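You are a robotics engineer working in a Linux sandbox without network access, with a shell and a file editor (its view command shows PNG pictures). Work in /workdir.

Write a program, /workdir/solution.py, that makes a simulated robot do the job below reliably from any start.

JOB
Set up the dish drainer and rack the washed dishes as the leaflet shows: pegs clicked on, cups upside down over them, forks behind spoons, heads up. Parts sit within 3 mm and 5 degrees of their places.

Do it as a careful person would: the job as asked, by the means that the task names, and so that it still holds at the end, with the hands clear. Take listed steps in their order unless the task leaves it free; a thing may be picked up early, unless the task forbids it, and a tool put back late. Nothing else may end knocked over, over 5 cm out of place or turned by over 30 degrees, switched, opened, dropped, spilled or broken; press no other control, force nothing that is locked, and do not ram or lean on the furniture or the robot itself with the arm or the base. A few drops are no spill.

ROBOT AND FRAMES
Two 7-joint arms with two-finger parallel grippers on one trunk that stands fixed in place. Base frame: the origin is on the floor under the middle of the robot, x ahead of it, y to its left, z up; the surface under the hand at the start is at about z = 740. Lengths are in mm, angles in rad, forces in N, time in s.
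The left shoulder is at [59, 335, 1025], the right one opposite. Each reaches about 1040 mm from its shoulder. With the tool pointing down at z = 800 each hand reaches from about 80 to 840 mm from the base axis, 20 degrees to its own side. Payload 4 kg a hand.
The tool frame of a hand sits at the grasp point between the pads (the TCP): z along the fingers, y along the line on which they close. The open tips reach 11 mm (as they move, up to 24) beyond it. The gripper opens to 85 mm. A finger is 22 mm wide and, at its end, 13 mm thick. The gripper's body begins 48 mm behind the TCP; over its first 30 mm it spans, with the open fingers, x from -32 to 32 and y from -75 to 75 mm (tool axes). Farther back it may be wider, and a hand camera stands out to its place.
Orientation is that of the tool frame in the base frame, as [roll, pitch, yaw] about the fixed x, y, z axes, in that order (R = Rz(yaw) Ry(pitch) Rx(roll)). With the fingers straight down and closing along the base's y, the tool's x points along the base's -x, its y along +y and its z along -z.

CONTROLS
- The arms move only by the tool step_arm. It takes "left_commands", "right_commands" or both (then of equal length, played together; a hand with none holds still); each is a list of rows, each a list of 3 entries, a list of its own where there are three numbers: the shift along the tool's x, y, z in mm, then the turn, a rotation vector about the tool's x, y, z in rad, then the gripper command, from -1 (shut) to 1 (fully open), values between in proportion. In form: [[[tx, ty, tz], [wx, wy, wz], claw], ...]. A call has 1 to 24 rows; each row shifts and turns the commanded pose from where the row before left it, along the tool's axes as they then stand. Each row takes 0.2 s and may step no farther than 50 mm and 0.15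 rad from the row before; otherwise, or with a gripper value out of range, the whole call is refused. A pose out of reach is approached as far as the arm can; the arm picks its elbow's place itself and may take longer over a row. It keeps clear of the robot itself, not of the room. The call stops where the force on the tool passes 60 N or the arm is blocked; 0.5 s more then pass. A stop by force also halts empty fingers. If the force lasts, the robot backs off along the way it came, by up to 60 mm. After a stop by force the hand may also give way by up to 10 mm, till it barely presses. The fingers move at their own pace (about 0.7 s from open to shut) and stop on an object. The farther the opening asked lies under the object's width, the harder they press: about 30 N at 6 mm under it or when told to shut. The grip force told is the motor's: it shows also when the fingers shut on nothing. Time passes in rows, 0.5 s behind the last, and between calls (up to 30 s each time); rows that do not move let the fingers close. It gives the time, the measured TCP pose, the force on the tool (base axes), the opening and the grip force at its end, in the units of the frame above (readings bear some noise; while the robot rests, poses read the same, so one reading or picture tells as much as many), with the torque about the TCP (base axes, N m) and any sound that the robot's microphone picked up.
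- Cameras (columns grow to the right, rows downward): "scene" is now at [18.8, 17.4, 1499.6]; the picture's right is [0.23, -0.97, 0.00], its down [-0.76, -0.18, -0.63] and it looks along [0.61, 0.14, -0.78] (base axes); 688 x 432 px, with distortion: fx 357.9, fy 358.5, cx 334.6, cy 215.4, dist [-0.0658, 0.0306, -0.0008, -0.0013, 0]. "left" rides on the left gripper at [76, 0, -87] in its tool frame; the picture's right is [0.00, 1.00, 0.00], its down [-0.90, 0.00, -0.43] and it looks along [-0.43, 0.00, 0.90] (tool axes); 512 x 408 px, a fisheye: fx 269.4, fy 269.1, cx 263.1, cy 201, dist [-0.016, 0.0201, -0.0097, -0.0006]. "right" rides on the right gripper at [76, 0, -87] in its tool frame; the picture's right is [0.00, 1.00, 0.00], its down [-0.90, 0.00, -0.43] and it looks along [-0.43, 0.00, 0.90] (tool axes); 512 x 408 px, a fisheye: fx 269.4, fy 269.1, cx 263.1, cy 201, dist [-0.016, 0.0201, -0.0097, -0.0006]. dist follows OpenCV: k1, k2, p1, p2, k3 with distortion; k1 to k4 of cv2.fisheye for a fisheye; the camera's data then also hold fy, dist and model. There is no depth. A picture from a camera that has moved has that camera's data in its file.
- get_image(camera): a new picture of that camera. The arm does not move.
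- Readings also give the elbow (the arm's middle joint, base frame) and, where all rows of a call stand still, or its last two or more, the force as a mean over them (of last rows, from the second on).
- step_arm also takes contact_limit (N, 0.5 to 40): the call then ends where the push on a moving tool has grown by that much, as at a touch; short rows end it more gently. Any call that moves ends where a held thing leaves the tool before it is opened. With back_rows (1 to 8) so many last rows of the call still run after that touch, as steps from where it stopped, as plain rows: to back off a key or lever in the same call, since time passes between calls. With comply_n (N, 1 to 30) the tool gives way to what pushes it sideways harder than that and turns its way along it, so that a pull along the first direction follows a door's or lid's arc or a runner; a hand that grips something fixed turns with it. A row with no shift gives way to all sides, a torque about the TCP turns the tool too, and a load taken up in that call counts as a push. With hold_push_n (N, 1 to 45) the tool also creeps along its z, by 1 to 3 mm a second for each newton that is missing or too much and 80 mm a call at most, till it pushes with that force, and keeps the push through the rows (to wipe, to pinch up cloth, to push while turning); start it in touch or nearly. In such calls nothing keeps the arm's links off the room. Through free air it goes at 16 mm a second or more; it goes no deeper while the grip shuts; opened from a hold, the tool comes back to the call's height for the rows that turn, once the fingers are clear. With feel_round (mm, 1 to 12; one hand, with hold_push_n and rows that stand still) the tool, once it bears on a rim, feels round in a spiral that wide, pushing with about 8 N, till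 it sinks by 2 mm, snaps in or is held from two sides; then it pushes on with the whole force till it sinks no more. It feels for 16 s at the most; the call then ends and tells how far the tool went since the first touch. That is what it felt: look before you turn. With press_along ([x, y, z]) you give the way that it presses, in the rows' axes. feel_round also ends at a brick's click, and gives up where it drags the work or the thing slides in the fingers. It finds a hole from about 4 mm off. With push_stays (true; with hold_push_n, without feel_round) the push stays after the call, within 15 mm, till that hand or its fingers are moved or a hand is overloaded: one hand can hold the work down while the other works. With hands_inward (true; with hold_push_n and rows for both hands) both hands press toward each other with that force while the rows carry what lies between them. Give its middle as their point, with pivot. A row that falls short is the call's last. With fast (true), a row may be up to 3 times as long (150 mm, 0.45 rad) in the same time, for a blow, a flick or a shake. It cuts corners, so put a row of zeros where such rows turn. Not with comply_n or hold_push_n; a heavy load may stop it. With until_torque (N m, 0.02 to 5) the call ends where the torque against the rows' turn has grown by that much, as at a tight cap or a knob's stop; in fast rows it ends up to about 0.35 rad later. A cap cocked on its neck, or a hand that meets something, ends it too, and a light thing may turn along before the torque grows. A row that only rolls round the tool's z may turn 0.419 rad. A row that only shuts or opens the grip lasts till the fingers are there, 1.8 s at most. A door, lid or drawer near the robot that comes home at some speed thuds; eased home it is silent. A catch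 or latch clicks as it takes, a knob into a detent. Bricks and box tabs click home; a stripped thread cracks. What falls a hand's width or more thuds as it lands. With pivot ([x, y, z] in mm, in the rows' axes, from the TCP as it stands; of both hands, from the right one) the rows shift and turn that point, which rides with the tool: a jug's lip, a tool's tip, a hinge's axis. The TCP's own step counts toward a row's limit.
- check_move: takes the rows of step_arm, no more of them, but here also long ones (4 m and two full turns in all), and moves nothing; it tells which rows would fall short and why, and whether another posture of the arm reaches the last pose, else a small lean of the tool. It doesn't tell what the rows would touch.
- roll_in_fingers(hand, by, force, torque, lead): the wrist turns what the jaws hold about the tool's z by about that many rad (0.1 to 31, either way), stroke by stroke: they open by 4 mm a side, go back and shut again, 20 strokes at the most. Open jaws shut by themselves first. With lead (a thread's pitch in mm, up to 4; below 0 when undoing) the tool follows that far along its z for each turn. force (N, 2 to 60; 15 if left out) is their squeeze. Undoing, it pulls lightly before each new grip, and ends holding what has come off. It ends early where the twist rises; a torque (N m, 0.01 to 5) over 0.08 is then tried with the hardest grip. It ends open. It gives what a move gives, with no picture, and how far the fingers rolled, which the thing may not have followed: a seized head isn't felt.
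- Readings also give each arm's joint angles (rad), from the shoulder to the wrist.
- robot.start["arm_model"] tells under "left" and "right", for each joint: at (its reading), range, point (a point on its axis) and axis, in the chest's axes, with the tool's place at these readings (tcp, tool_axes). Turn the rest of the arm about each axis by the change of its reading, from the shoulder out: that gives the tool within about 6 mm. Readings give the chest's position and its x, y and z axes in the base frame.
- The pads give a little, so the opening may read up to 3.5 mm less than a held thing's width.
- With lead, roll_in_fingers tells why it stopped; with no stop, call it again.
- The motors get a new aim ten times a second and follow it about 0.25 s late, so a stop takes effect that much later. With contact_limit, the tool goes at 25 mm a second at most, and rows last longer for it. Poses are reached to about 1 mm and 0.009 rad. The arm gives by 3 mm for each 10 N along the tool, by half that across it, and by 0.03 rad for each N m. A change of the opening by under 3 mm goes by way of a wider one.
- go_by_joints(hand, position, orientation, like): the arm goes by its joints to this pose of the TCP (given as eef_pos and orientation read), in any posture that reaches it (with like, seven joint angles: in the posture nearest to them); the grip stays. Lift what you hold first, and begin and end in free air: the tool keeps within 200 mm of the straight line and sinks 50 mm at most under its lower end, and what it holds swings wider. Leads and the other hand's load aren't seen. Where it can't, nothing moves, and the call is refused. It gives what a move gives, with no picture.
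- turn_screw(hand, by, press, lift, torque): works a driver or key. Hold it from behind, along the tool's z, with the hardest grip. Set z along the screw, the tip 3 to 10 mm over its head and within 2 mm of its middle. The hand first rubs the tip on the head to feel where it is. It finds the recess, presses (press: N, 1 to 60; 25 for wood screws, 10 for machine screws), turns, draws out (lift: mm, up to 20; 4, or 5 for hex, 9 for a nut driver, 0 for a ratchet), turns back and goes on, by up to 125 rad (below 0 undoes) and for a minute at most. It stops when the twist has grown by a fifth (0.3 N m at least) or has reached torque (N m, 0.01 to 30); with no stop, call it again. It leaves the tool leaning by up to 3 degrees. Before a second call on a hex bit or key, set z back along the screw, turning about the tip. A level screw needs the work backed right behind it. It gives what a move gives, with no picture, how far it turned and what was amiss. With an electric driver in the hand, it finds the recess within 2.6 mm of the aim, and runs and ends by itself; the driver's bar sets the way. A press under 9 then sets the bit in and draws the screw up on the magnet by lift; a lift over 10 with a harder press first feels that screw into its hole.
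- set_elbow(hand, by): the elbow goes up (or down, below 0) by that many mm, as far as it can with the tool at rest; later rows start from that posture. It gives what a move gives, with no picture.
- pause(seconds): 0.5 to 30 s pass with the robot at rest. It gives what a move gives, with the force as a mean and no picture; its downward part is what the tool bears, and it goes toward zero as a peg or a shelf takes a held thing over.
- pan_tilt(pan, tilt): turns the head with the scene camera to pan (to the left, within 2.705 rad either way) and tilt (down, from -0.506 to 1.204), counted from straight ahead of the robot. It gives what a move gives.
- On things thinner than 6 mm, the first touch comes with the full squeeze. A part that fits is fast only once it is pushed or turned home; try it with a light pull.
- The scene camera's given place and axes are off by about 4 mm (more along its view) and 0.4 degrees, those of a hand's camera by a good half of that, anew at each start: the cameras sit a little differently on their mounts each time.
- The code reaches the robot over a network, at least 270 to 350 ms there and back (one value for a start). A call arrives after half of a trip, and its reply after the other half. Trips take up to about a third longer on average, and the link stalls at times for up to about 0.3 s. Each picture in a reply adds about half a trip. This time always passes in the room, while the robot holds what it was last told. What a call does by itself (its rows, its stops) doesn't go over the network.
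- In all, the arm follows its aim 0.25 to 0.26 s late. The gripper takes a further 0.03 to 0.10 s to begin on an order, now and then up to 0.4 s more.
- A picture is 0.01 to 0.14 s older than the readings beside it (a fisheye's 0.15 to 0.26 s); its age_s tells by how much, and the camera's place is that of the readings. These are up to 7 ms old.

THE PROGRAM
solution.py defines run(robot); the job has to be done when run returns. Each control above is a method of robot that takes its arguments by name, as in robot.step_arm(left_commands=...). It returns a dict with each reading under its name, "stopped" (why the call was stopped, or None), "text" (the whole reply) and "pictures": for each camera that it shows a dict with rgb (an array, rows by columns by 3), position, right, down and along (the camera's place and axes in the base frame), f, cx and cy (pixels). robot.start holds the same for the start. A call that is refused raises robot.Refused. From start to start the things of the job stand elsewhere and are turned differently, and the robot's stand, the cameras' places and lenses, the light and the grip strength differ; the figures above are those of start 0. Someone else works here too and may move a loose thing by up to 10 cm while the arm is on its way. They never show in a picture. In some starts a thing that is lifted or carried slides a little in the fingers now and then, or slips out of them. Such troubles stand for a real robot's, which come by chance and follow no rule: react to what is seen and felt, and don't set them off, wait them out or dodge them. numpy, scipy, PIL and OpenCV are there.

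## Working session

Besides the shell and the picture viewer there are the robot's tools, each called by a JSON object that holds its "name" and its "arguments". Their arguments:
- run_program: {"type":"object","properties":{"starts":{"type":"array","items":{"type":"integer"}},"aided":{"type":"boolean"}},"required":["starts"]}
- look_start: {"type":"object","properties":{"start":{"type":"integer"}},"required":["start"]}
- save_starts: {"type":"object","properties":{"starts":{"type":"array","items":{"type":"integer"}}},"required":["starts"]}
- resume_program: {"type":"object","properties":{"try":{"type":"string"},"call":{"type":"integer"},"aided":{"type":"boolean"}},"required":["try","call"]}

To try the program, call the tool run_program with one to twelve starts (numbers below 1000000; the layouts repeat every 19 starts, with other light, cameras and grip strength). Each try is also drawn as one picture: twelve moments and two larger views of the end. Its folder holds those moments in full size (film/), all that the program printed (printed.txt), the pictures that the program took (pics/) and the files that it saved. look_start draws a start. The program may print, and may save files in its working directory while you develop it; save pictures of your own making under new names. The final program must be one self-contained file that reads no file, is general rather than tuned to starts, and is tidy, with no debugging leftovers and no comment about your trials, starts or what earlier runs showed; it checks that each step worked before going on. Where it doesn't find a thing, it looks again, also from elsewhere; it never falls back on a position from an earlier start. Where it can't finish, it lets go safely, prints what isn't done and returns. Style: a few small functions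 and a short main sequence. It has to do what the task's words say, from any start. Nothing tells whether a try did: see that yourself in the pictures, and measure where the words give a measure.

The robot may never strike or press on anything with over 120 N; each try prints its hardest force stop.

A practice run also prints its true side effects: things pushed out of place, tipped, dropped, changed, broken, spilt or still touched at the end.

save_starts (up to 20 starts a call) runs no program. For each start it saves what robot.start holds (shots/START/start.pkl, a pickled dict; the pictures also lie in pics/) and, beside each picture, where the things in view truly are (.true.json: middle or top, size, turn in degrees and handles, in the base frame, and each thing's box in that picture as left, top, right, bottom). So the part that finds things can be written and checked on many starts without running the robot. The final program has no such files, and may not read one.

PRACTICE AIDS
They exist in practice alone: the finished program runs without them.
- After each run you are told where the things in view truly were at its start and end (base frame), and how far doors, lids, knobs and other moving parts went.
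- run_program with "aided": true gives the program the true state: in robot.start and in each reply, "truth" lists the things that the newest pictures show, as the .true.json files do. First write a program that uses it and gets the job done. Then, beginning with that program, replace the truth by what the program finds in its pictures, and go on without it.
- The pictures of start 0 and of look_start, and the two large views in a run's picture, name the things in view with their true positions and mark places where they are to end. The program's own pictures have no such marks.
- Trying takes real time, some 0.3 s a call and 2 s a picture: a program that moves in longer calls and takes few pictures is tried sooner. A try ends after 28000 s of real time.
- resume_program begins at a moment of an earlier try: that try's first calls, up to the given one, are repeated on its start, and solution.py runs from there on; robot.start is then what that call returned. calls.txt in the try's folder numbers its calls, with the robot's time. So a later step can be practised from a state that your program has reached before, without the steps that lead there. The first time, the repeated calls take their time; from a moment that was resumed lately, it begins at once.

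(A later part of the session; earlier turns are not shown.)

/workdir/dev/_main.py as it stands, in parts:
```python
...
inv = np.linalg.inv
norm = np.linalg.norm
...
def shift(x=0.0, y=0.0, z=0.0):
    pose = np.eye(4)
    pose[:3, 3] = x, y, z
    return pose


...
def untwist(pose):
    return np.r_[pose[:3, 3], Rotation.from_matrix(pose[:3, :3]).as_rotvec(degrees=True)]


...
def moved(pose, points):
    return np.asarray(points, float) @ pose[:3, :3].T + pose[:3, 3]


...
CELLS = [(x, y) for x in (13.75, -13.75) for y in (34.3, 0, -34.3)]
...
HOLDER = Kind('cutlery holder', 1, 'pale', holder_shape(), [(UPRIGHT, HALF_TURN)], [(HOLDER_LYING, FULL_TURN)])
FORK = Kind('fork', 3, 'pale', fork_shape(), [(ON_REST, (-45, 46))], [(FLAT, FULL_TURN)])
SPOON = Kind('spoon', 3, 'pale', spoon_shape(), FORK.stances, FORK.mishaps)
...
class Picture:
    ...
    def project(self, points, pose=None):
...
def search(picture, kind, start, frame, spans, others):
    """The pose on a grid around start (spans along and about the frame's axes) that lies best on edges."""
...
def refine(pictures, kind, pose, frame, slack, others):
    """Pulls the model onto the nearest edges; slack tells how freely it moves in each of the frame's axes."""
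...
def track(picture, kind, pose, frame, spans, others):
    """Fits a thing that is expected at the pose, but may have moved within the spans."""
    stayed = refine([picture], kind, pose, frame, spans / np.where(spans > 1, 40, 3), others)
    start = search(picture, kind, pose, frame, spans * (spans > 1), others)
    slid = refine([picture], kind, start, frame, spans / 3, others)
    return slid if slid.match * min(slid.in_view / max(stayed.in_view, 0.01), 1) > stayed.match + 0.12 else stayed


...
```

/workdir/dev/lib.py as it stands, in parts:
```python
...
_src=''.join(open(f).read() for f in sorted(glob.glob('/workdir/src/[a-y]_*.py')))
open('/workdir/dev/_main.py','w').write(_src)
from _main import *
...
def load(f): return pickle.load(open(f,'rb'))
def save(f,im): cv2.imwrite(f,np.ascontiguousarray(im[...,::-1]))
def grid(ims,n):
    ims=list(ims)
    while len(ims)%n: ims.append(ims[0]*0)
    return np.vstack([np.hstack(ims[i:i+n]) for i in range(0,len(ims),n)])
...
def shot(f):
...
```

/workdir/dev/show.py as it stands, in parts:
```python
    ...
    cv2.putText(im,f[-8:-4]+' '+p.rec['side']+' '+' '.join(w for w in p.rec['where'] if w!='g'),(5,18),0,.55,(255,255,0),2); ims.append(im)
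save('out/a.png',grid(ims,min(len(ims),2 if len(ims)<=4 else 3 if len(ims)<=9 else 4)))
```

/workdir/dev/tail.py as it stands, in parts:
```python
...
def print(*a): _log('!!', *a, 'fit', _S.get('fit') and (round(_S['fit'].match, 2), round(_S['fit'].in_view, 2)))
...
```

```bash
cd /workdir && for s in 39 40 44 45; do echo == $s; grep -E "TRIAL|two|!!|Trace|Error" runs/039_start$s/log.txt | cut -c1-200; done
```

```text
== 39
[105 282s]   two [-0.1  0.1  1.   0.1  0.5  0.4] match 0.85 view 0.72 [ 1.6 -1.5] t1
[119 303s]   TRIAL A [1.1, -0.3, -0.8, -0.1, -0.3, -0.2] [ 0.6 -0.5] t0 [-8.4 -0.4] t7 [-8.3 -0.4] t7
[127 314s]   two [ 1.   0.4 -0.1 -0.1  0.4 -0.2] match 0.85 view 0.61 [ 0.7 -0.5] t1
[146 341s]   TRIAL B [0.6, -0.5, 1.5, 0.1, -0.4, -0.1] [-0.3 -0.5] t0 11.7 [-3.3 -0.4] t2 15.3 [-1.3 -0.4] t0 [-1.3 -0.4] t0 [-1.3 -0.4] t0
[156 354s]   two [ 1.8  0.3 -1.2 -0.  -0.4 -0.1] match 0.83 view 0.61 [-0.3 -1.4] t0
[174 379s]   TRIAL E [0.7, -0.5, 1.7, -0.1, -0.4, -0.1] [-0.3 -0.4] t1 12.3 [-1.2  0.6] t0 15.3 [-1.2  0.6] t0 [-1.2  0.6] t0 [-1.2  0.7] t0
[183 390s]   two [-0.5  0.2  0.6 -0.  -1.  -0.1] match 0.84 view 0.63 [-1.2  0.7] t1
[195 408s]   TRIAL A [0.7, -0.1, -0.9, 0.0, -0.1, -0.2] [ 0.8 -0.4] t0 [ 0.8 -0.4] t0 [ 0.8 -0.3] t0
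[203 419s]   two [-0.8  0.2  0.8 -0.  -0.1 -0. ] match 0.88 view 0.63 [ 0.8 -1.3] t0
[220 443s]   TRIAL B [1.2, -0.6, -0.6, -0.2, -0.3, 0.1] [-0.2 -0.3] t1 11.6 [ 8.8 -0.4] t7 15.8 [ 8.8 -0.4] t7 [ 8.8 -0.4] t7 [ 8.9 -0.4] t7
[228 455s]   two [ 1.2  0.2  0.2 -0.1 -1.4 -0. ] match 0.88 view 0.61 [1.9 0.7] t1
[247 481s]   TRIAL E [0.7, -0.9, 0.8, -0.0, -0.2, -0.2] [ 0.9 -0.3] t0 12.1 [-7.1 -1.2] t5 14.9 [-8.1 -1.2] t6 [-8.1 -1.2] t6 [-8.  -1.2] t6
[259 497s]   two [ 1.   0.2  0.1 -0.1 -0.1 -0.2] match 0.87 view 0.62 [-0.   0.7] t0
[274 519s]   TRIAL A [0.9, 0.4, 0.3, 0.1, 0.1, 0.2] [1.  0.7] t0 [-0.   0.7] t0 [0.  0.7] t0
[284 532s]   two [ 0.5  0.1  0.6  0.1 -0.2  0.3] match 0.85 view 0.71 [ 0.  -0.3] t1
[303 558s]   TRIAL B [0.7, 0.6, 0.6, 0.1, -0.1, -0.1] [0.  0.7] t1 11.9 [-1.  -0.3] t0 15.0 [-8.  -0.2] t6 [-8.  -0.2] t6 [-7.9 -0.1] t6
[313 571s]   two [-0.2  0.2  0.3 -0.  -0.3  0. ] match 0.89 view 0.64 [0.1 0.8] t0
[335 601s]   TRIAL E [1.4, 0.2, -0.7, 0.1, -0.8, 0.0] [ 0.1 -0.2] t0 12.2 [-7.9 -0.1] t5 15.2 [-7.9 -0.1] t5 [-7.9 -0.1] t5 [-7.9 -0.2] t5
[343 612s]   two [-0.5  0.2 -0.3  0.  -0.6  0.1] match 0.88 view 0.65 [-1.9 -0.2] t1
[356 631s]   TRIAL A [0.7, 0.6, -0.7, 0.0, -0.2, -0.2] [0.1 0.7] t1 [-7.9 -0.2] t6 [-7.9 -0.2] t6
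[364 642s]   two [ 0.8  0.2 -0.2 -0.1 -0.8 -0.2] match 0.83 view 0.61 [0.1 1.7] t0
[382 668s]   TRIAL B [0.4, 0.6, -0.2, -0.0, -0.1, -0.2] [0.1 0.7] t0 12.3 [-7.9  0.8] t6 15.3 [-7.9  0.8] t6 [-7.9  0.8] t6 [-7.9  0.9] t6
[392 681s]   two [ 0.9  0.3 -0.1  0.   0.5  0.1] match 0.87 view 0.63 [1.1 0.7] t1
[413 709s]   TRIAL E [0.3, -0.4, 0.3, -0.2, -0.1, -0.2] [ 0.1 -0.2] t0 12.5 [ 0.1 -0.2] t0 15.5 [-8.9 -0.1] t6 [-8.9 -0.1] t6 [-8.9 -0.2] t6
== 40
[107 296s]   two [ 0.2  0.4  1.4 -0.2 -0.7 -0.5] match 0.80 view 0.72 [ 0.5 -0.1] t1
[119 314s]   TRIAL A [1.4, -0.2, -0.6, 0.0, -0.3, -0.1] [ 0.5 -0.1] t0 [ 0.5 -0.1] t0 [ 0.5 -0.1] t0
[129 328s]   two [-0.3  0.2  1.6 -0.1 -0.1 -0.2] match 0.84 view 0.73 [ 0.5 -0.1] t1
[145 352s]   TRIAL B [0.6, 0.2, -1.1, -0.1, -0.3, 0.1] [-0.6  0.8] t0 11.9 [-4.5  0.3] t3 14.9 [-7.5  0. ] t5 [-7.5  0. ] t5 [-7.5  0. ] t5
[153 363s]   two [ 1.6  0.   0.3  0.1 -1.6  0.3] match 0.66 view 0.72 [-0.5 -0.2] t1
[174 394s]   TRIAL E [1.3, -0.0, 1.1, 0.2, -0.2, 0.1] [-0.5 -0.2] t0 12.0 [-1.5 -0.3] t1 15.0 [-0.5 -0.2] t0 [-0.5 -0.2] t0 [-0.5 -0.3] t0
[183 406s]   two [ 1.1  0.2  0.6  0.  -0.8  0.1] match 0.83 view 0.73 [ 0.5 -0.2] t1
[197 426s]   TRIAL A [1.1, 0.1, 0.3, 0.1, -0.1, -0.2] [ 0.5 -0.2] t1 [-8.5 -0.2] t6 [-8.6 -0.3] t6
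[205 437s]   two [-0.5  0.3  0.5  0.  -0.2  0.1] match 0.84 view 0.73 [-1.6  0.5] t0
[221 460s]   TRIAL B [0.4, -0.2, -0.6, -0.1, -0.6, 0.0] [-0.5 -0.4] t0 12.1 [-8.6 -0.3] t5 15.2 [-8.6 -0.3] t5 [-8.6 -0.3] t5 [-8.6 -0.4] t5
[230 472s]   two [-0.7  0.3  1.6 -0.1 -1.6 -0. ] match 0.82 view 0.74 [-0.5 -0.5] t1
[246 495s]   TRIAL E [0.1, 0.0, -1.5, -0.1, -0.1, 0.3] [-1.6  0.4] t1 11.7 [ 8.6 -0.6] t7 15.5 [ 8.6 -0.6] t7 [ 8.6 -0.6] t7 [ 8.5 -1.6] t7
[254 507s]   two [ 0.4  0.3  1.  -0.2 -0.5 -0.3] match 0.85 view 0.72 [-0.8  0.4] t1
[268 528s]   TRIAL A [0.5, -0.2, -0.7, 0.1, -0.1, -0.2] [-0.7 -0.6] t0 [-0.7 -0.6] t0 [-0.7 -0.5] t0
[277 540s]   two [ 0.5  0.2  1.3 -0.1 -1.  -0.2] match 0.80 view 0.72 [ 0.3 -0.4] t1
[294 564s]   TRIAL B [0.4, 1.4, 0.3, 0.1, 0.0, -0.2] [0.1 1.5] t0 12.6 [-7.8  0.7] t5 15.0 [-7.8  0.7] t5 [-7.8  0.7] t5 [-7.9  0.7] t5
[303 576s]   two [ 0.8  0.2  0.5 -0.1 -1.5 -0. ] match 0.78 view 0.70 [-0.8  0.5] t1
[324 605s]   TRIAL E [0.5, -0.7, -0.1, -0.1, -0.2, 0.4] [-0.7 -0.5] t1 12.2 [ 9.3 -0.5] t7 15.2 [ 9.3 -0.5] t7 [ 9.3 -0.5] t7 [ 9.4 -0.4] t7
[333 618s]   two [ 0.5  0.2  1.  -0.1 -0.4 -0.2] match 0.82 view 0.71 [1.2 0.7] t0
[347 639s]   TRIAL A [-0.0, 0.5, -0.6, -0.0, -0.0, -0.0] [-0.8  0.5] t1 [9.3 0.6] t9 [9.2 0.6] t9
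[357 653s]   two [-0.3  0.3  0.5 -0.  -2.  -0.1] match 0.85 view 0.71 [ 0.3 -0.4] t2
[377 682s]   TRIAL B [0.2, 0.5, -0.6, 0.2, 0.1, 0.0] [0.2 0.6] t1 12.5 [-0.8  0.5] t0 15.7 [-0.8  0.5] t0 [-0.8  0.5] t0 [-0.8  0.5] t0
[385 692s]   two [ 1.1  0.1  1.3 -0.1 -1.7 -0.1] match 0.77 view 0.73 [ 0.4 -1.4] t1
[406 722s]   TRIAL E [1.2, -0.7, 1.2, -0.1, -0.3, -0.2] [ 0.3 -0.4] t1 12.0 [-4.7 -0.9] t2 15.0 [-1.7 -0.6] t0 [-1.7 -0.6] t0 [-1.8 -0.6] t0
== 44
[114 301s]   two [ 0.7  0.3  0.7 -0.2 -0.3 -0.3] match 0.84 view 0.73 [-0.4 -0.6] t1
[127 321s]   TRIAL A [0.8, 0.5, 0.5, 0.1, -0.3, 0.1] [-0.3  0.4] t1 [-7.3  0.7] t5 [-7.3  0.8] t5
[135 332s]   two [ 1.   0.   0.5  0.  -1.5  0.1] match 0.79 view 0.72 [ 0.6 -0.6] t1
[156 361s]   TRIAL B [-0.0, 0.4, 0.3, 0.0, -0.0, -0.0] [-1.3  0.5] t0 12.4 [-7.4 -0.2] t5 15.5 [-7.4 -0.2] t5 [-7.4 -0.2] t5 [-7.4 -0.2] t5
[166 374s]   two [ 1.1  0.3  0.4 -0.1 -0.2 -0.2] match 0.87 view 0.72 [0.6 0.4] t1
[184 400s]   TRIAL E [0.8, 0.8, -0.1, 0.1, -0.2, -0.1] [0.6 0.4] t1 11.7 [9.7 1. ] t9 15.5 [9.7 1. ] t9 [9.7 1. ] t9 [9.6 1. ] t9
[193 413s]   two [-0.4  0.1  0.2  0.1 -1.4  0.1] match 0.87 view 0.73 [-0.5 -0.5] t1
[204 430s]   TRIAL A [0.6, 0.9, -0.7, 0.4, -0.3, -0.0] [0.6 0.5] t1 [-0.4  0.5] t0 [-0.3  0.5] t0
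[212 441s]   two [-0.7  0.2 -0.9  0.1 -0.1  0.3] match 0.88 view 0.73 [-0.3  1.5] t1
[231 468s]   TRIAL B [0.9, 0.5, -0.3, 0.1, -0.5, -0.3] [0.7 0.5] t0 12.2 [-0.3  0.5] t0 15.3 [-0.3  0.5] t0 [-0.3  0.5] t0 [-0.3  0.6] t0
[239 479s]   two [-1.   0.1  0.2  0.1 -0.3  0.3] match 0.83 view 0.73 [-0.3  0.6] t1
[257 503s]   TRIAL E [0.6, 0.4, -0.9, 0.0, 0.1, 0.3] [0.7 0.5] t1 12.3 [0.7 0.5] t1 15.1 [-1.2  0.6] t0 [-1.2  0.6] t0 [-1.3  0.7] t0
[268 518s]   two [-0.   0.1 -0.9  0.2 -0.1  0.4] match 0.79 view 0.73 [-1.3  0.7] t1
[279 535s]   TRIAL A [0.3, 0.5, 0.4, 0.4, -0.4, 0.4] [-0.3 -0.4] t1 [-1.3  0.7] t0 [-1.3  0.6] t0
[288 547s]   two [ 0.4  0.1 -1.9 -0.  -1.2 -0.1] match 0.72 view 0.71 [-2.3  0.7] t0
[307 574s]   TRIAL B [-0.3, 1.0, 0.9, 0.1, -0.0, -0.0] [-0.3  0.6] t0 12.5 [-0.3  0.6] t0 15.7 [-0.3  0.6] t0 [-0.3  0.6] t0 [-0.3  0.6] t0
[317 587s]   two [ 0.5  0.1 -0.8  0.1 -0.3  0.2] match 0.84 view 0.73 [-0.3  0.6] t0
[338 618s]   TRIAL E [1.1, 0.6, 0.9, 0.1, -0.3, 0.0] [0.7 0.5] t1 12.1 [9.7 0.1] t10 15.2 [9.7 0.1] t10 [9.7 0.1] t10 [9.6 0.1] t10
[346 629s]   two [-0.9  0.3  0.3 -0.  -3.9  0. ] match 0.62 view 0.71 [-0.4  0.6] t2
[359 648s]   TRIAL A [0.5, -0.1, -1.2, -0.3, -0.3, 0.4] [1.6 0.5] t1 [-7.4 -0. ] t8 [-7.4 -0.1] t8
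[367 660s]   two [-0.5  0.2  0.5 -0.   1.3 -0. ] match 0.86 view 0.73 [ 1.6 -0.5] t1
[385 684s]   TRIAL B [1.8, 0.5, -0.6, -0.2, -0.6, 0.0] [1.7 0.5] t1 12.1 [-0.3  0.6] t0 15.1 [-0.4 -0.4] t0 [-0.4 -0.4] t0 [-0.4 -0.4] t0
[393 695s]   two [-2.1  0.3  0.6 -0.2 -0.  -0.4] match 0.81 view 0.72 [-0.4 -0.4] t1
[414 725s]   TRIAL E [0.2, 0.2, -1.0, -0.2, 0.0, 0.0] [0.6 0.5] t0 11.8 [-0.3  1.6] t0 15.4 [-0.3  1.6] t0 [-0.3  1.6] t0 [-0.3  1.6] t0
== 45
[131 324s]   two [-0.1  0.4 -0.2 -0.   0.3  0. ] match 0.86 view 0.72 [-1.8  0.3] t0
[146 344s]   TRIAL A [0.3, 0.6, -0.2, 0.0, -0.1, -0.3] [0.2 0.4] t0 [0.2 0.4] t0 [0.3 0.4] t0
[154 354s]   two [ 1.1  0.5  0.7  0.  -0.1  0.1] match 0.85 view 0.75 [ 0.4 -0.6] t0
[172 378s]   TRIAL B [0.9, -0.4, 0.5, 0.0, -0.4, -0.0] [-0.7  0.4] t0 12.8 [-0.6 -0.6] t0 15.8 [-0.6 -0.6] t0 [-0.6 -0.6] t0 [-0.7 -0.6] t0
[181 390s]   two [-0.2  0.3 -0.1 -0.   0.  -0.1] match 0.85 view 0.72 [-0.7 -0.6] t0
[197 410s]   TRIAL E [0.6, 0.7, -0.3, 0.2, -0.0, 0.0] [0.3 0.5] t0 12.3 [-0.7  0.4] t0 15.1 [-0.7  0.4] t0 [-0.7  0.4] t0 [-0.8  0.4] t0
[206 422s]   two [-0.7  0.3 -0.   0.1 -0.4  0.2] match 0.84 view 0.73 [-0.8 -0.6] t1
[218 439s]   TRIAL A [0.2, 0.4, -0.5, 0.3, -0.2, 0.2] [-0.8  0.4] t0 [-8.8  0.2] t6 [-8.8  0.1] t6
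[227 450s]   two [ 0.   0.3  0.4  0.1 -0.4  0.4] match 0.85 view 0.71 [0.2 0.4] t1
[246 475s]   TRIAL B [0.3, 0.5, -0.5, 0.2, 0.0, 0.3] [-0.8  0.4] t0 12.5 [-8.8  0.1] t6 15.3 [-8.8  0.1] t6 [-8.8  0.1] t6 [-8.7  0.1] t6
[254 486s]   two [ 0.3  0.3  0.6 -0.1 -0.5 -0.1] match 0.83 view 0.70 [0.3 0.4] t1
[273 510s]   TRIAL E [1.2, 1.0, -0.3, 0.2, -0.6, 0.1] [-0.7  1.4] t0 12.0 [-8.7  1.1] t6 15.5 [-8.7  1.1] t6 [-8.7  1.1] t6 [-8.7  1.1] t6
[281 521s]   two [-0.1  0.3 -0.5  0.1  0.2  0.4] match 0.84 view 0.73 [-1.7  0.4] t1
[293 538s]   TRIAL A [0.5, -0.0, -0.4, -0.1, -0.2, -0.2] [-0.7  0.4] t0 [-8.7 -0.9] t6 [-8.6 -0.8] t6
[302 550s]   two [ 0.4  0.4 -0.3  0.   0.6  0.1] match 0.87 view 0.72 [-0.7  0.4] t1
[320 573s]   TRIAL B [1.3, 0.4, 0.8, 0.0, -0.3, 0.0] [0.3 0.5] t0 11.7 [0.3 0.5] t0 15.0 [0.3 0.5] t0 [0.3 0.5] t0 [0.4 0.5] t0
[328 584s]   two [-0.   0.3  0.4 -0.  -0.1 -0. ] match 0.86 view 0.72 [-0.6  0.4] t0
[347 608s]   TRIAL E [1.3, -0.4, -0.4, -0.1, -0.5, -0.3] [-0.6  0.4] t1 11.9 [ 0.5 -0.5] t1 15.1 [-0.5 -0.6] t0 [-0.5 -0.6] t0 [-0.5 -0.6] t0
[356 619s]   two [-0.   0.4 -0.  -0.  -0.1  0. ] match 0.86 view 0.73 [0.5 0.4] t0
[369 637s]   TRIAL A [0.6, -0.2, -0.3, -0.0, -0.2, -0.1] [-0.5  0.4] t0 [-0.5  0.4] t0 [-0.5  0.4] t0
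[377 647s]   two [ 0.7  0.4  0.5  0.  -0.2  0.2] match 0.86 view 0.74 [0.5 0.4] t0
[392 668s]   TRIAL B [0.9, 0.4, 0.5, 0.2, -0.2, 0.2] [-0.5  0.4] t1 12.7 [-8.5  0.1] t6 15.9 [-8.5  0.1] t6 [-8.5  0.1] t6 [-8.5  0.1] t6
[401 679s]   two [-0.6  0.4  0.7 -0.  -0.4 -0.1] match 0.86 view 0.72 [-0.5  0.4] t0
[419 703s]   TRIAL E [-0.1, 0.8, -0.5, 0.3, 0.1, 0.1] [-0.5  0.4] t0 12.6 [-6.5  0.2] t4 15.8 [-8.5  1.1] t5 [-8.5  1.1] t5 [-8.6  1.1] t5
```

```bash
cd /workdir && ls runs/039_start39/p0*.pkl | sed 's/.*p0//; s/.pkl//' | tr '\n' ' ' | cut -c1-600; python - <<'E'
import sys; sys.path.insert(0,'/workdir/dev')
from lib import *
fs=[f for f in sorted(glob.glob('runs/039_start39/p0*.pkl')) if 120<int(f[-8:-4])<=222 and load(f)['side']=='left']
ims=[]
for f in fs[:5]+fs[-4:]:
    p=shot(f); h=[t for t in p.things if t.kind is HOLDER][0]
    u,v=p.project(moved(h.pose,(-13.75,34.3,105))).astype(int)
    im=cv2.resize(p.data['rgb'][max(v-90,0):v+90,u-60:u+60],(480,720),interpolation=cv2.INTER_CUBIC)
    cv2.putText(im,f[-8:-4]+' %.1f'%0,(5,18),0,.55,(255,255,0),2); ims.append(im)
save('out/a.png',cv2.resize(grid(ims,5),None,fx=.8,fy=.8))
E
```

```text
004 006 008 010 012 014 017 019 021 023 025 027 029 031 033 036 038 042 044 051 055 060 063 069 071 079 083 091 094 104 105 114 117 119 126 127 136 139 141 144 146 155 156 163 167 169 172 174 182 183 190 193 195 202 203 210 213 215 218 220 227 228 236 240 242 245 247 258 259 269 272 274 283 284 293 296 298 301 303 312 313 324 328 330 333 335 342 343 351 354 356 363 364 372 375 377 380 382 391 392 402 406 408 411 413 
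```

View /workdir/out/a.png

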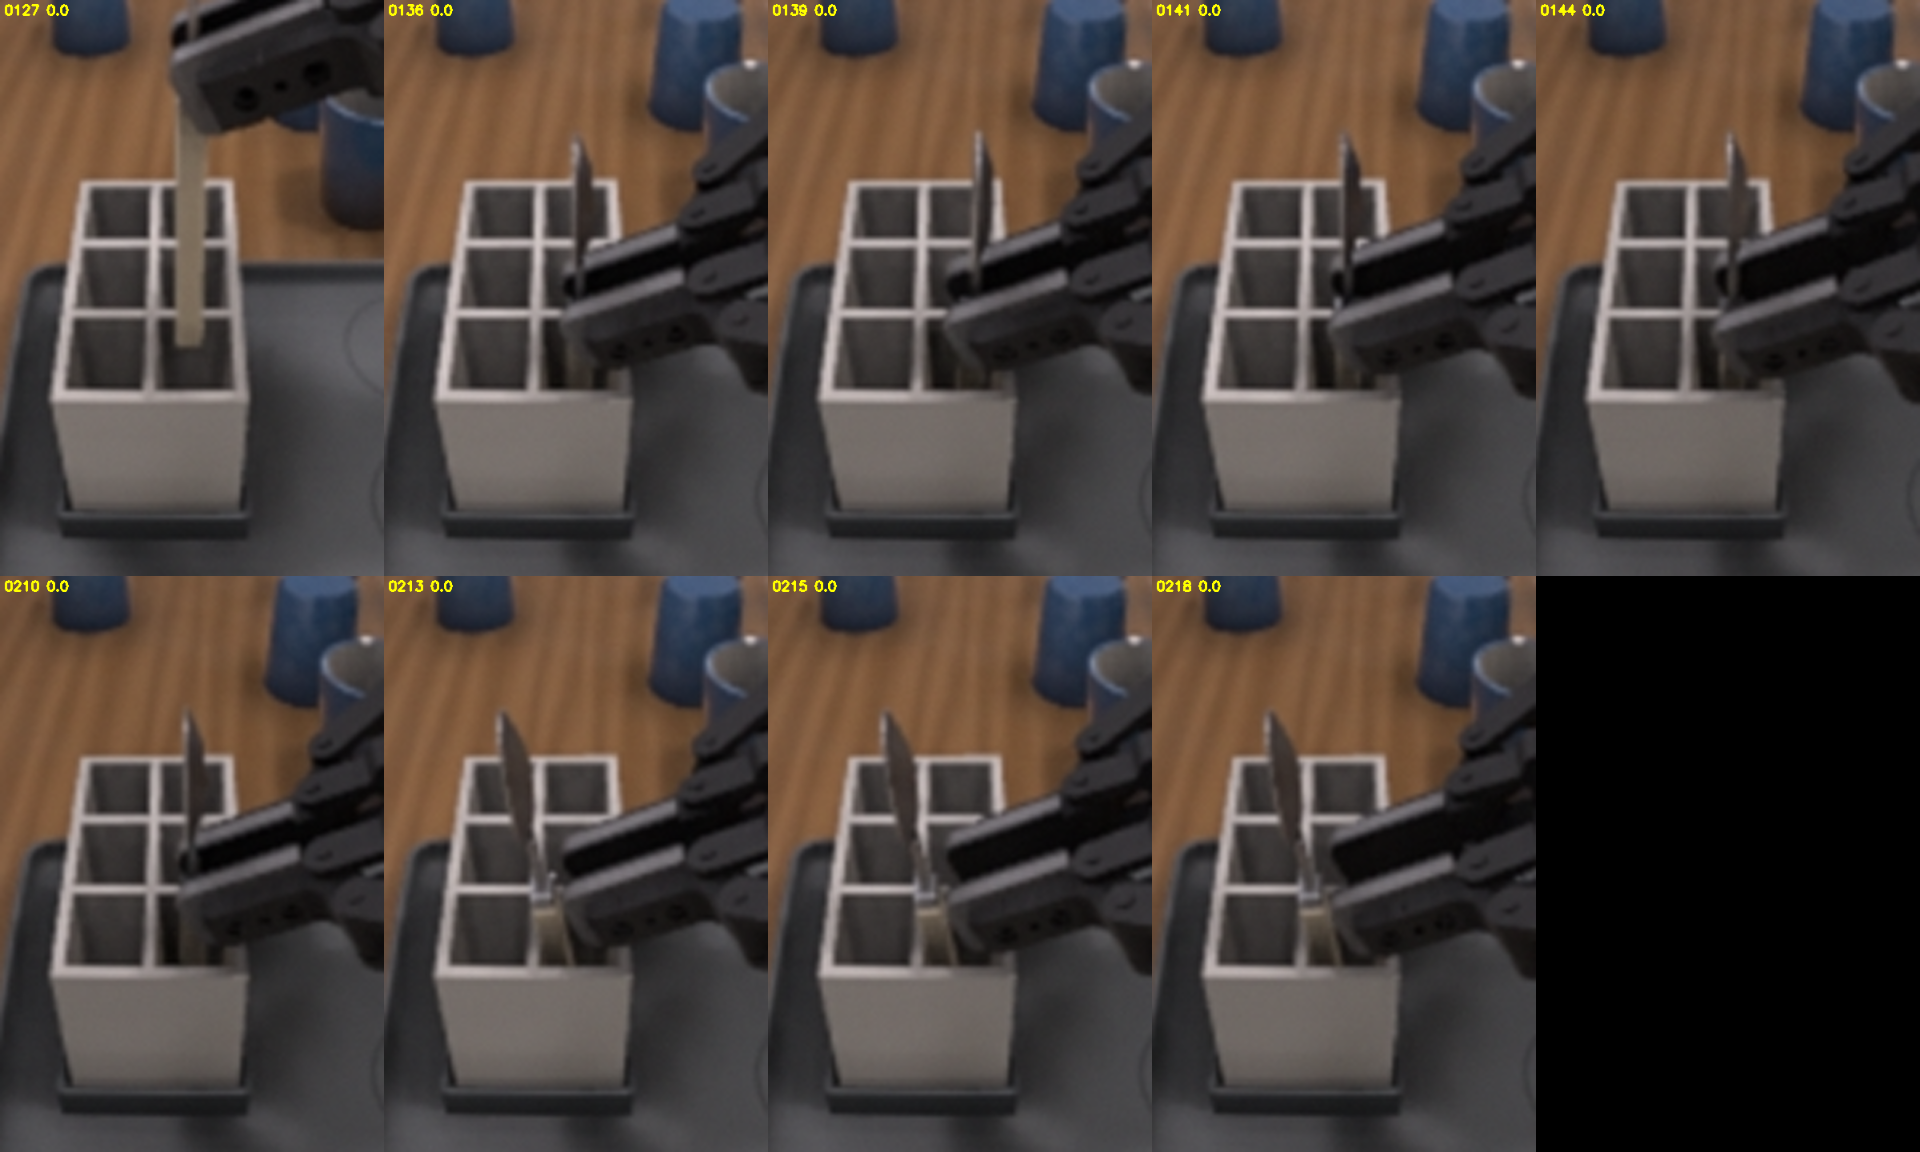

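```bash
cd /workdir && cat > /tmp/t21.py <<'E'
import sys,re; sys.path.insert(0,'/workdir/dev')
from lib import *
def cases():
    for run in ('037_start39','037_start40','037_start44','039_start39','039_start40','039_start44','039_start45'):
        for l in open(f'runs/{run}/log.txt'):
            c=int(l[1:].split()[0]) if l[0]=='[' else 0
            m=re.search(r'TRUTH after \w (\w+).*cell \[ *(\S+) +(\S+) *\] tilt (\d+)',l)
            if m: yield run,c,FORK,float(m[2]),int(m[4])
            m=re.search(r'TRIAL.*\[ *(\S+) +(\S+) *\] t(\d+)$',l.strip())
            if m: yield run,c,SPOON,float(m[1]),int(m[3])
if __name__=='__main__':
  E={}
  for run,c,kind,x,tilt in cases():
    p=shot(f'runs/{run}/p{c:04d}.pkl'); H=[t for t in p.things if t.kind is HOLDER][0]
    t=min([t for t in p.things if t.kind is kind and t.pose[2,2]>.9],key=lambda t:norm(t.middle-p.rec['tool'][:3,3])+100*t.placed)
    cell=min(CELLS,key=lambda c:norm(moved(H.pose,(*c,80))-t.middle)); goal=H.pose@shift(*cell,4); o=[x for x in p.things if x is not t]
    true=tilt*np.sign(x); out=[]
    for name,f in dict(a=lambda:track(p,kind,goal,goal,np.array([4,1,0,10,11,0]),o),
                       b=lambda:track(p,kind,goal,goal@shift(z=74),np.array([9,9,0,0,0,0]),o),
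                       ).items():
        t0=time.time(); fit=f()
        if name=='b':
            F=fit.pose@shift(z=74)
            s=search(p,kind,fit.pose,F,np.array([1.5,1.5,0,10,11,0]),o); fit=refine([p],kind,s,F,np.array([1,1,.1,3,3,.2]),o)
        v=untwist(inv(goal)@fit.pose); mid=moved(inv(goal)@fit.pose,(0,0,77.5))
        out.append(f'{name}: {v[4]:5.1f} roll {v[3]:4.1f} mid {mid[0]:5.1f} m{fit.match:.2f} {time.time()-t0:.1f}s'); E.setdefault((name,kind.name),[]).append(v[4]-true)
    print(run[-7:],c,kind.name,f'true {true:5.1f} {x:5.1f} |',' | '.join(out),flush=True)
  for k,v in E.items(): print(k,np.mean(v).round(2),np.std(v).round(2),np.abs(v).max().round(1))
E
python /tmp/t21.py
```

```text
start39 98 fork true  -5.0  -8.4 | a:  -6.4 roll  0.1 mid  -8.6 m0.85 1.1s | b:  -5.1 roll -0.0 mid -10.4 m0.83 0.6s
start39 112 fork true  -0.0  -4.4 | a:  -3.2 roll  0.3 mid  -3.3 m0.81 1.0s | b:  -0.8 roll  0.0 mid  -5.2 m0.81 0.6s
start39 127 fork true  10.0   8.6 | a:   7.1 roll  0.0 mid   9.6 m0.81 0.7s | b:   2.2 roll  0.3 mid  10.8 m0.75 0.4s
start39 145 fork true  -0.0  -4.3 | a:  -2.3 roll  0.5 mid  -4.1 m0.85 0.9s | b:  -0.2 roll  0.2 mid  -5.8 m0.83 0.6s
start39 162 fork true  10.0   8.8 | a:   5.6 roll  0.7 mid   8.6 m0.83 0.9s | b:  -0.3 roll  0.4 mid  12.6 m0.76 0.5s
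start39 175 fork true  10.0   8.9 | a:   6.5 roll -0.4 mid   8.8 m0.81 0.6s | b:   1.7 roll  0.0 mid  12.2 m0.74 0.4s
start39 187 fork true  10.0   8.9 | a:   6.5 roll  0.2 mid   8.8 m0.81 0.8s | b:   0.0 roll  0.2 mid  13.0 m0.76 0.4s
start39 223 fork true  -3.0  -8.5 | a:  -5.4 roll -0.5 mid  -7.2 m0.72 0.7s | b:  -3.2 roll  0.2 mid  -9.9 m0.76 0.3s
start39 241 fork true   9.0   8.5 | a:   6.7 roll  0.6 mid   9.0 m0.74 0.6s | b:   0.7 roll  0.6 mid  11.0 m0.66 0.4s
start39 258 fork true  -0.0  -4.5 | a:  -3.1 roll  0.5 mid  -3.0 m0.82 0.8s | b:  -1.4 roll  0.2 mid  -5.0 m0.80 0.5s
start39 273 fork true  10.0   8.5 | a:   6.6 roll -0.0 mid  10.9 m0.76 0.9s | b:   5.2 roll -0.0 mid  10.6 m0.80 0.4s
start39 291 fork true  -0.0  -3.5 | a:  -2.3 roll  0.0 mid  -3.1 m0.80 0.6s | b:  -2.3 roll  0.2 mid  -3.4 m0.80 0.3s
start39 306 fork true  10.0   8.5 | a:   7.0 roll  0.1 mid   8.5 m0.80 0.6s | b:   0.8 roll  0.3 mid  11.9 m0.73 0.3s
start39 318 fork true  -0.0  -3.4 | a:  -2.9 roll  0.4 mid  -3.0 m0.80 0.6s | b:  -0.4 roll  0.0 mid  -4.9 m0.79 0.4s
start40 104 fork true  -6.0 -10.7 | a:  -6.3 roll -0.2 mid  -7.4 m0.76 0.6s | b:  -3.2 roll  0.4 mid -10.5 m0.73 0.5s
start40 118 fork true  10.0   6.6 | a:  -0.0 roll -0.2 mid  -0.0 m0.53 0.8s | b:   0.6 roll  0.4 mid  11.7 m0.63 0.6s
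start40 131 fork true  10.0   6.7 | a:   6.8 roll -0.1 mid   9.2 m0.68 1.3s | b:  11.7 roll -0.2 mid   1.5 m0.65 0.7s
start40 148 fork true  10.0   6.6 | a:   6.2 roll -0.2 mid   9.4 m0.69 1.1s | b:   6.9 roll  0.1 mid   8.2 m0.69 0.5s
start40 165 fork true  10.0   6.6 | a:   6.6 roll -0.2 mid   9.0 m0.65 1.0s | b:   1.0 roll -0.6 mid   3.3 m0.60 0.6s
start40 178 fork true  10.0   6.6 | a:   6.3 roll -0.4 mid   8.6 m0.67 0.7s | b:   3.6 roll  0.1 mid   9.8 m0.68 0.3s
start40 192 fork true  -3.0 -10.5 | a:  -6.1 roll  0.2 mid  -7.2 m0.66 0.6s | b:  -4.3 roll -1.6 mid  -9.3 m0.63 0.4s
start40 226 fork true  -0.0  -2.0 | a:  -0.0 roll  0.1 mid  -0.0 m0.69 0.6s | b:  -1.8 roll  0.1 mid  -0.1 m0.77 0.4s
start40 243 fork true  -3.0 -10.1 | a:  -6.1 roll  0.0 mid  -7.2 m0.85 0.7s | b:  -3.6 roll  0.2 mid  -9.8 m0.83 0.4s
start40 257 fork true  10.0   7.0 | a:   5.5 roll -0.3 mid   9.3 m0.75 0.6s | b:  10.3 roll  0.1 mid   5.1 m0.74 0.4s
start40 270 fork true  10.0   7.0 | a:   6.6 roll -0.1 mid   9.0 m0.75 0.6s | b:  10.2 roll -0.1 mid   5.9 m0.71 0.3s
start40 286 fork true  10.0   7.0 | a:   6.3 roll -0.2 mid   9.5 m0.73 0.8s | b:   3.6 roll -0.8 mid   1.1 m0.49 0.5s
start40 301 fork true  10.0   7.0 | a:   6.6 roll -0.0 mid   8.9 m0.76 0.9s | b:  10.2 roll  0.0 mid   5.8 m0.71 0.5s
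start40 315 fork true  10.0   6.9 | a:   6.5 roll -0.5 mid   8.8 m0.70 0.9s | b:   2.0 roll  0.0 mid  11.5 m0.72 0.5s
start44 97 fork true  -5.0  -8.1 | a:  -7.2 roll -0.0 mid  -8.8 m0.78 0.9s | b:  -6.7 roll  0.0 mid  -9.7 m0.79 0.6s
start44 110 fork true  10.0   8.9 | a:   6.4 roll -0.0 mid   8.6 m0.74 0.9s | b:   6.8 roll  0.1 mid   7.7 m0.75 0.5s
start44 124 fork true  10.0   8.9 | a:   6.3 roll -0.1 mid   8.5 m0.66 0.9s | b:   5.4 roll -0.1 mid   1.3 m0.48 0.5s
start44 142 fork true  10.0   7.9 | a:   6.5 roll  0.0 mid   7.8 m0.75 0.8s | b:  12.5 roll  0.1 mid   1.8 m0.69 0.5s
start44 159 fork true  10.0   8.5 | a:   5.3 roll  0.4 mid   8.2 m0.74 0.9s | b:   6.1 roll  0.0 mid   7.3 m0.74 0.5s
start44 175 fork true  10.0   8.6 | a:   5.7 roll -0.0 mid   8.8 m0.71 0.9s | b:  11.2 roll  0.1 mid   0.7 m0.67 0.5s
start44 189 fork true  10.0   8.6 | a:   6.4 roll -0.6 mid   8.7 m0.67 0.9s | b:   6.5 roll -0.0 mid   8.0 m0.65 0.5s
start44 224 fork true  -0.0  -1.0 | a:  -0.0 roll  0.1 mid  -0.1 m0.70 0.8s | b:  -2.7 roll  0.1 mid  -0.1 m0.77 0.6s
start44 240 fork true  -5.0  -8.0 | a:  -7.1 roll  0.1 mid  -7.5 m0.75 0.8s | b:  -5.4 roll  0.0 mid  -9.6 m0.79 0.4s
start44 254 fork true  -0.0  -2.9 | a:  -2.9 roll -0.1 mid  -2.8 m0.76 0.6s | b:  -0.7 roll -0.0 mid  -4.8 m0.78 0.5s
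start44 269 fork true  10.0   8.2 | a:   6.4 roll -0.2 mid   8.6 m0.74 0.6s | b:   2.1 roll -0.2 mid  10.9 m0.70 0.3s
start44 287 fork true  10.0   8.2 | a:   6.6 roll  0.0 mid   8.9 m0.77 0.7s | b:   1.2 roll -0.3 mid  12.0 m0.68 0.5s
start44 303 fork true  10.0   8.2 | a:   5.6 roll -0.2 mid   9.6 m0.77 0.9s | b:   2.2 roll -0.2 mid  11.3 m0.70 0.5s
start44 317 fork true  10.0   8.3 | a:   7.2 roll -0.7 mid   8.7 m0.74 0.9s | b:   3.2 roll -0.0 mid  10.3 m0.69 0.5s
start39 119 spoon true  -7.0  -8.3 | a:  -7.0 roll  0.5 mid  -8.3 m0.73 0.9s | b:  -7.1 roll -0.1 mid  -9.0 m0.78 0.5s
start39 146 spoon true  -0.0  -1.3 | a:  -0.1 roll  0.2 mid  -0.1 m0.71 0.8s | b:   0.0 roll -0.2 mid  -1.8 m0.83 0.4s
start39 174 spoon true  -0.0  -1.2 | a:  -0.8 roll -0.1 mid  -0.9 m0.84 0.7s | b:  -0.1 roll -0.0 mid  -2.0 m0.82 0.5s
start39 195 spoon true   0.0   0.8 | a:   0.1 roll  0.0 mid   0.1 m0.85 0.8s | b:   0.2 roll  0.1 mid   0.2 m0.86 0.5s
start39 220 spoon true   7.0   8.9 | a:   5.8 roll  0.1 mid   9.0 m0.88 0.6s | b:   3.0 roll  0.2 mid  10.4 m0.84 0.4s
start39 247 spoon true  -6.0  -8.0 | a:  -6.3 roll  0.7 mid  -8.2 m0.77 0.7s | b:  -6.0 roll -0.1 mid  -9.5 m0.82 0.3s
start39 274 spoon true   0.0   0.0 | a:  -0.0 roll -0.1 mid  -0.1 m0.84 0.6s | b:  -0.3 roll -0.1 mid   0.0 m0.85 0.3s
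start39 303 spoon true  -6.0  -7.9 | a:  -6.0 roll  0.2 mid  -8.1 m0.79 0.6s | b:  -5.4 roll -0.0 mid  -9.6 m0.80 0.5s
start39 335 spoon true  -5.0  -7.9 | a:  -5.1 roll  0.1 mid  -7.9 m0.82 0.5s | b:  -4.6 roll -0.0 mid  -9.2 m0.85 0.5s
start39 356 spoon true  -6.0  -7.9 | a:  -6.1 roll  0.0 mid  -7.1 m0.84 0.9s | b:  -5.1 roll  0.0 mid  -9.2 m0.83 0.5s
start39 382 spoon true  -6.0  -7.9 | a:  -6.5 roll -0.1 mid  -7.4 m0.81 0.8s | b:  -5.4 roll -0.0 mid  -9.8 m0.86 0.3s
start39 413 spoon true  -6.0  -8.9 | a:  -6.3 roll  0.1 mid  -8.4 m0.82 0.5s | b:  -6.0 roll  0.1 mid  -9.6 m0.80 0.4s
start40 119 spoon true   0.0   0.5 | a:  -0.1 roll  0.0 mid  -0.1 m0.63 0.6s | b:  -1.1 roll -0.3 mid  -0.1 m0.73 0.4s
start40 145 spoon true  -5.0  -7.5 | a:  -5.7 roll -0.1 mid  -7.6 m0.79 0.6s | b:  -4.5 roll -0.1 mid  -9.9 m0.78 0.4s
start40 174 spoon true  -0.0  -0.5 | a:  -0.8 roll  0.6 mid  -1.1 m0.66 0.6s | b:  -0.2 roll -0.1 mid  -2.0 m0.66 0.3s
start40 197 spoon true  -6.0  -8.6 | a:  -6.2 roll  0.3 mid  -8.1 m0.77 0.6s | b:  -6.0 roll  0.1 mid  -9.1 m0.77 0.4s
start40 221 spoon true  -5.0  -8.6 | a:  -6.1 roll  0.5 mid  -7.2 m0.75 0.6s | b:  -4.8 roll -0.0 mid  -9.8 m0.75 0.3s
start40 246 spoon true   7.0   8.5 | a:   5.8 roll  0.0 mid   8.9 m0.70 0.6s | b:   2.4 roll -0.0 mid   9.9 m0.64 0.3s
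start40 268 spoon true  -0.0  -0.7 | a:  -0.8 roll  0.3 mid  -1.1 m0.69 0.8s | b:  -0.1 roll -0.3 mid  -1.9 m0.67 0.5s
start40 294 spoon true  -5.0  -7.9 | a:  -5.7 roll -0.1 mid  -7.6 m0.80 0.6s | b:  -5.6 roll  0.0 mid  -8.3 m0.80 0.5s
start40 324 spoon true   7.0   9.4 | a:   5.6 roll  0.4 mid   8.6 m0.73 0.9s | b:   2.0 roll -0.5 mid   9.9 m0.68 0.5s
start40 347 spoon true   9.0   9.2 | a:   7.0 roll -0.1 mid   9.5 m0.64 0.9s | b:   6.1 roll  0.3 mid   9.0 m0.68 0.5s
start40 377 spoon true  -0.0  -0.8 | a:  -1.4 roll -0.3 mid  -0.8 m0.64 0.9s | b:  -0.7 roll -0.1 mid  -2.1 m0.64 0.5s
start40 406 spoon true  -0.0  -1.8 | a:  -1.2 roll  0.6 mid  -1.6 m0.67 0.9s | b:  -0.7 roll -0.2 mid  -2.3 m0.71 0.5s
start44 127 spoon true  -5.0  -7.3 | a:  -5.4 roll -0.3 mid  -7.0 m0.80 0.9s | b:  -5.3 roll -0.1 mid  -7.7 m0.78 0.6s
start44 156 spoon true  -5.0  -7.4 | a:  -5.6 roll  0.3 mid  -7.1 m0.80 0.9s | b:  -5.3 roll -0.2 mid  -8.3 m0.76 0.6s
start44 184 spoon true   9.0   9.6 | a:   6.3 roll -0.3 mid   9.5 m0.77 0.9s | b:   7.7 roll -0.2 mid   9.1 m0.76 0.5s
start44 204 spoon true  -0.0  -0.3 | a:  -0.0 roll -0.2 mid  -0.1 m0.62 0.8s | b:   0.1 roll -0.1 mid  -0.7 m0.68 0.5s
start44 231 spoon true  -0.0  -0.3 | a:  -0.0 roll -0.1 mid  -0.0 m0.70 0.9s | b:   0.3 roll  0.0 mid  -0.8 m0.74 0.5s
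start44 257 spoon true  -0.0  -1.3 | a:  -0.1 roll -0.0 mid  -0.1 m0.75 0.6s | b:   0.2 roll  0.2 mid  -0.7 m0.80 0.3s
start44 279 spoon true  -0.0  -1.3 | a:  -0.1 roll -0.0 mid  -0.1 m0.67 0.7s | b:  -2.3 roll  0.0 mid  -0.8 m0.75 0.4s
start44 307 spoon true  -0.0  -0.3 | a:  -0.0 roll -0.1 mid  -0.1 m0.67 0.8s | b:  -0.1 roll -0.1 mid  -0.1 m0.68 0.5s
start44 338 spoon true  10.0   9.6 | a:   8.2 roll  0.3 mid  10.1 m0.73 0.8s | b:   9.2 roll  0.5 mid   8.6 m0.74 0.5s
start44 359 spoon true  -8.0  -7.4 | a:  -6.5 roll  0.1 mid  -8.7 m0.74 0.7s | b:  -9.3 roll  0.1 mid  -7.4 m0.79 0.4s
start44 385 spoon true  -0.0  -0.4 | a:   0.1 roll  0.1 mid   0.1 m0.72 0.7s | b:   2.0 roll  0.1 mid  -1.8 m0.77 0.4s
start44 414 spoon true  -0.0  -0.3 | a:  -0.0 roll -0.2 mid  -0.0 m0.61 0.6s | b:  -1.8 roll -0.1 mid   0.0 m0.77 0.4s
start45 146 spoon true   0.0   0.3 | a:  -0.1 roll -0.1 mid  -0.1 m0.74 0.6s | b:   1.9 roll  0.4 mid   0.1 m0.67 0.4s
start45 172 spoon true  -0.0  -0.7 | a:   0.0 roll  0.2 mid   0.0 m0.58 0.8s | b:   0.1 roll -0.4 mid  -0.6 m0.69 0.5s
start45 197 spoon true  -0.0  -0.8 | a:   0.0 roll -0.1 mid   0.0 m0.72 0.7s | b:   3.2 roll  0.0 mid  -0.5 m0.67 0.3s
start45 218 spoon true  -6.0  -8.8 | a:  -6.0 roll  0.2 mid  -8.1 m0.74 0.5s | b:  -4.9 roll -0.2 mid -10.7 m0.77 0.4s
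start45 246 spoon true  -6.0  -8.7 | a:  -6.3 roll  0.1 mid  -8.4 m0.77 0.5s | b:  -4.5 roll  0.2 mid  -9.4 m0.74 0.4s
start45 273 spoon true  -6.0  -8.7 | a:  -5.2 roll -0.5 mid  -8.0 m0.77 0.6s | b:  -5.4 roll -0.2 mid  -9.0 m0.75 0.3s
start45 293 spoon true  -6.0  -8.6 | a:  -6.3 roll  0.5 mid  -7.4 m0.76 0.6s | b:  -4.4 roll  0.1 mid  -8.7 m0.77 0.4s
start45 320 spoon true   0.0   0.4 | a:  -0.0 roll -0.0 mid  -0.0 m0.69 0.7s | b:  -0.9 roll -0.2 mid  -0.0 m0.71 0.4s
start45 347 spoon true  -0.0  -0.5 | a:   0.0 roll  0.0 mid   0.0 m0.64 0.6s | b:   1.3 roll  0.3 mid   0.1 m0.63 0.4s
start45 369 spoon true  -0.0  -0.5 | a:  -0.1 roll  0.0 mid  -0.1 m0.71 0.9s | b:   0.4 roll  0.9 mid  -0.0 m0.68 0.6s
start45 392 spoon true  -6.0  -8.5 | a:  -5.5 roll  0.1 mid  -8.4 m0.78 0.8s | b:  -5.1 roll  0.0 mid  -9.7 m0.76 0.4s
start45 419 spoon true  -5.0  -8.6 | a:  -5.4 roll -0.3 mid  -7.3 m0.79 0.6s | b:  -3.3 roll -0.0 mid  -8.4 m0.75 0.3s
('a', 'fork') -3.2 1.49 10.0
('b', 'fork') -3.65 3.86 10.3
('a', 'spoon') -0.4 0.7 2.7
('b', 'spoon') -0.2 1.56 5.0
```

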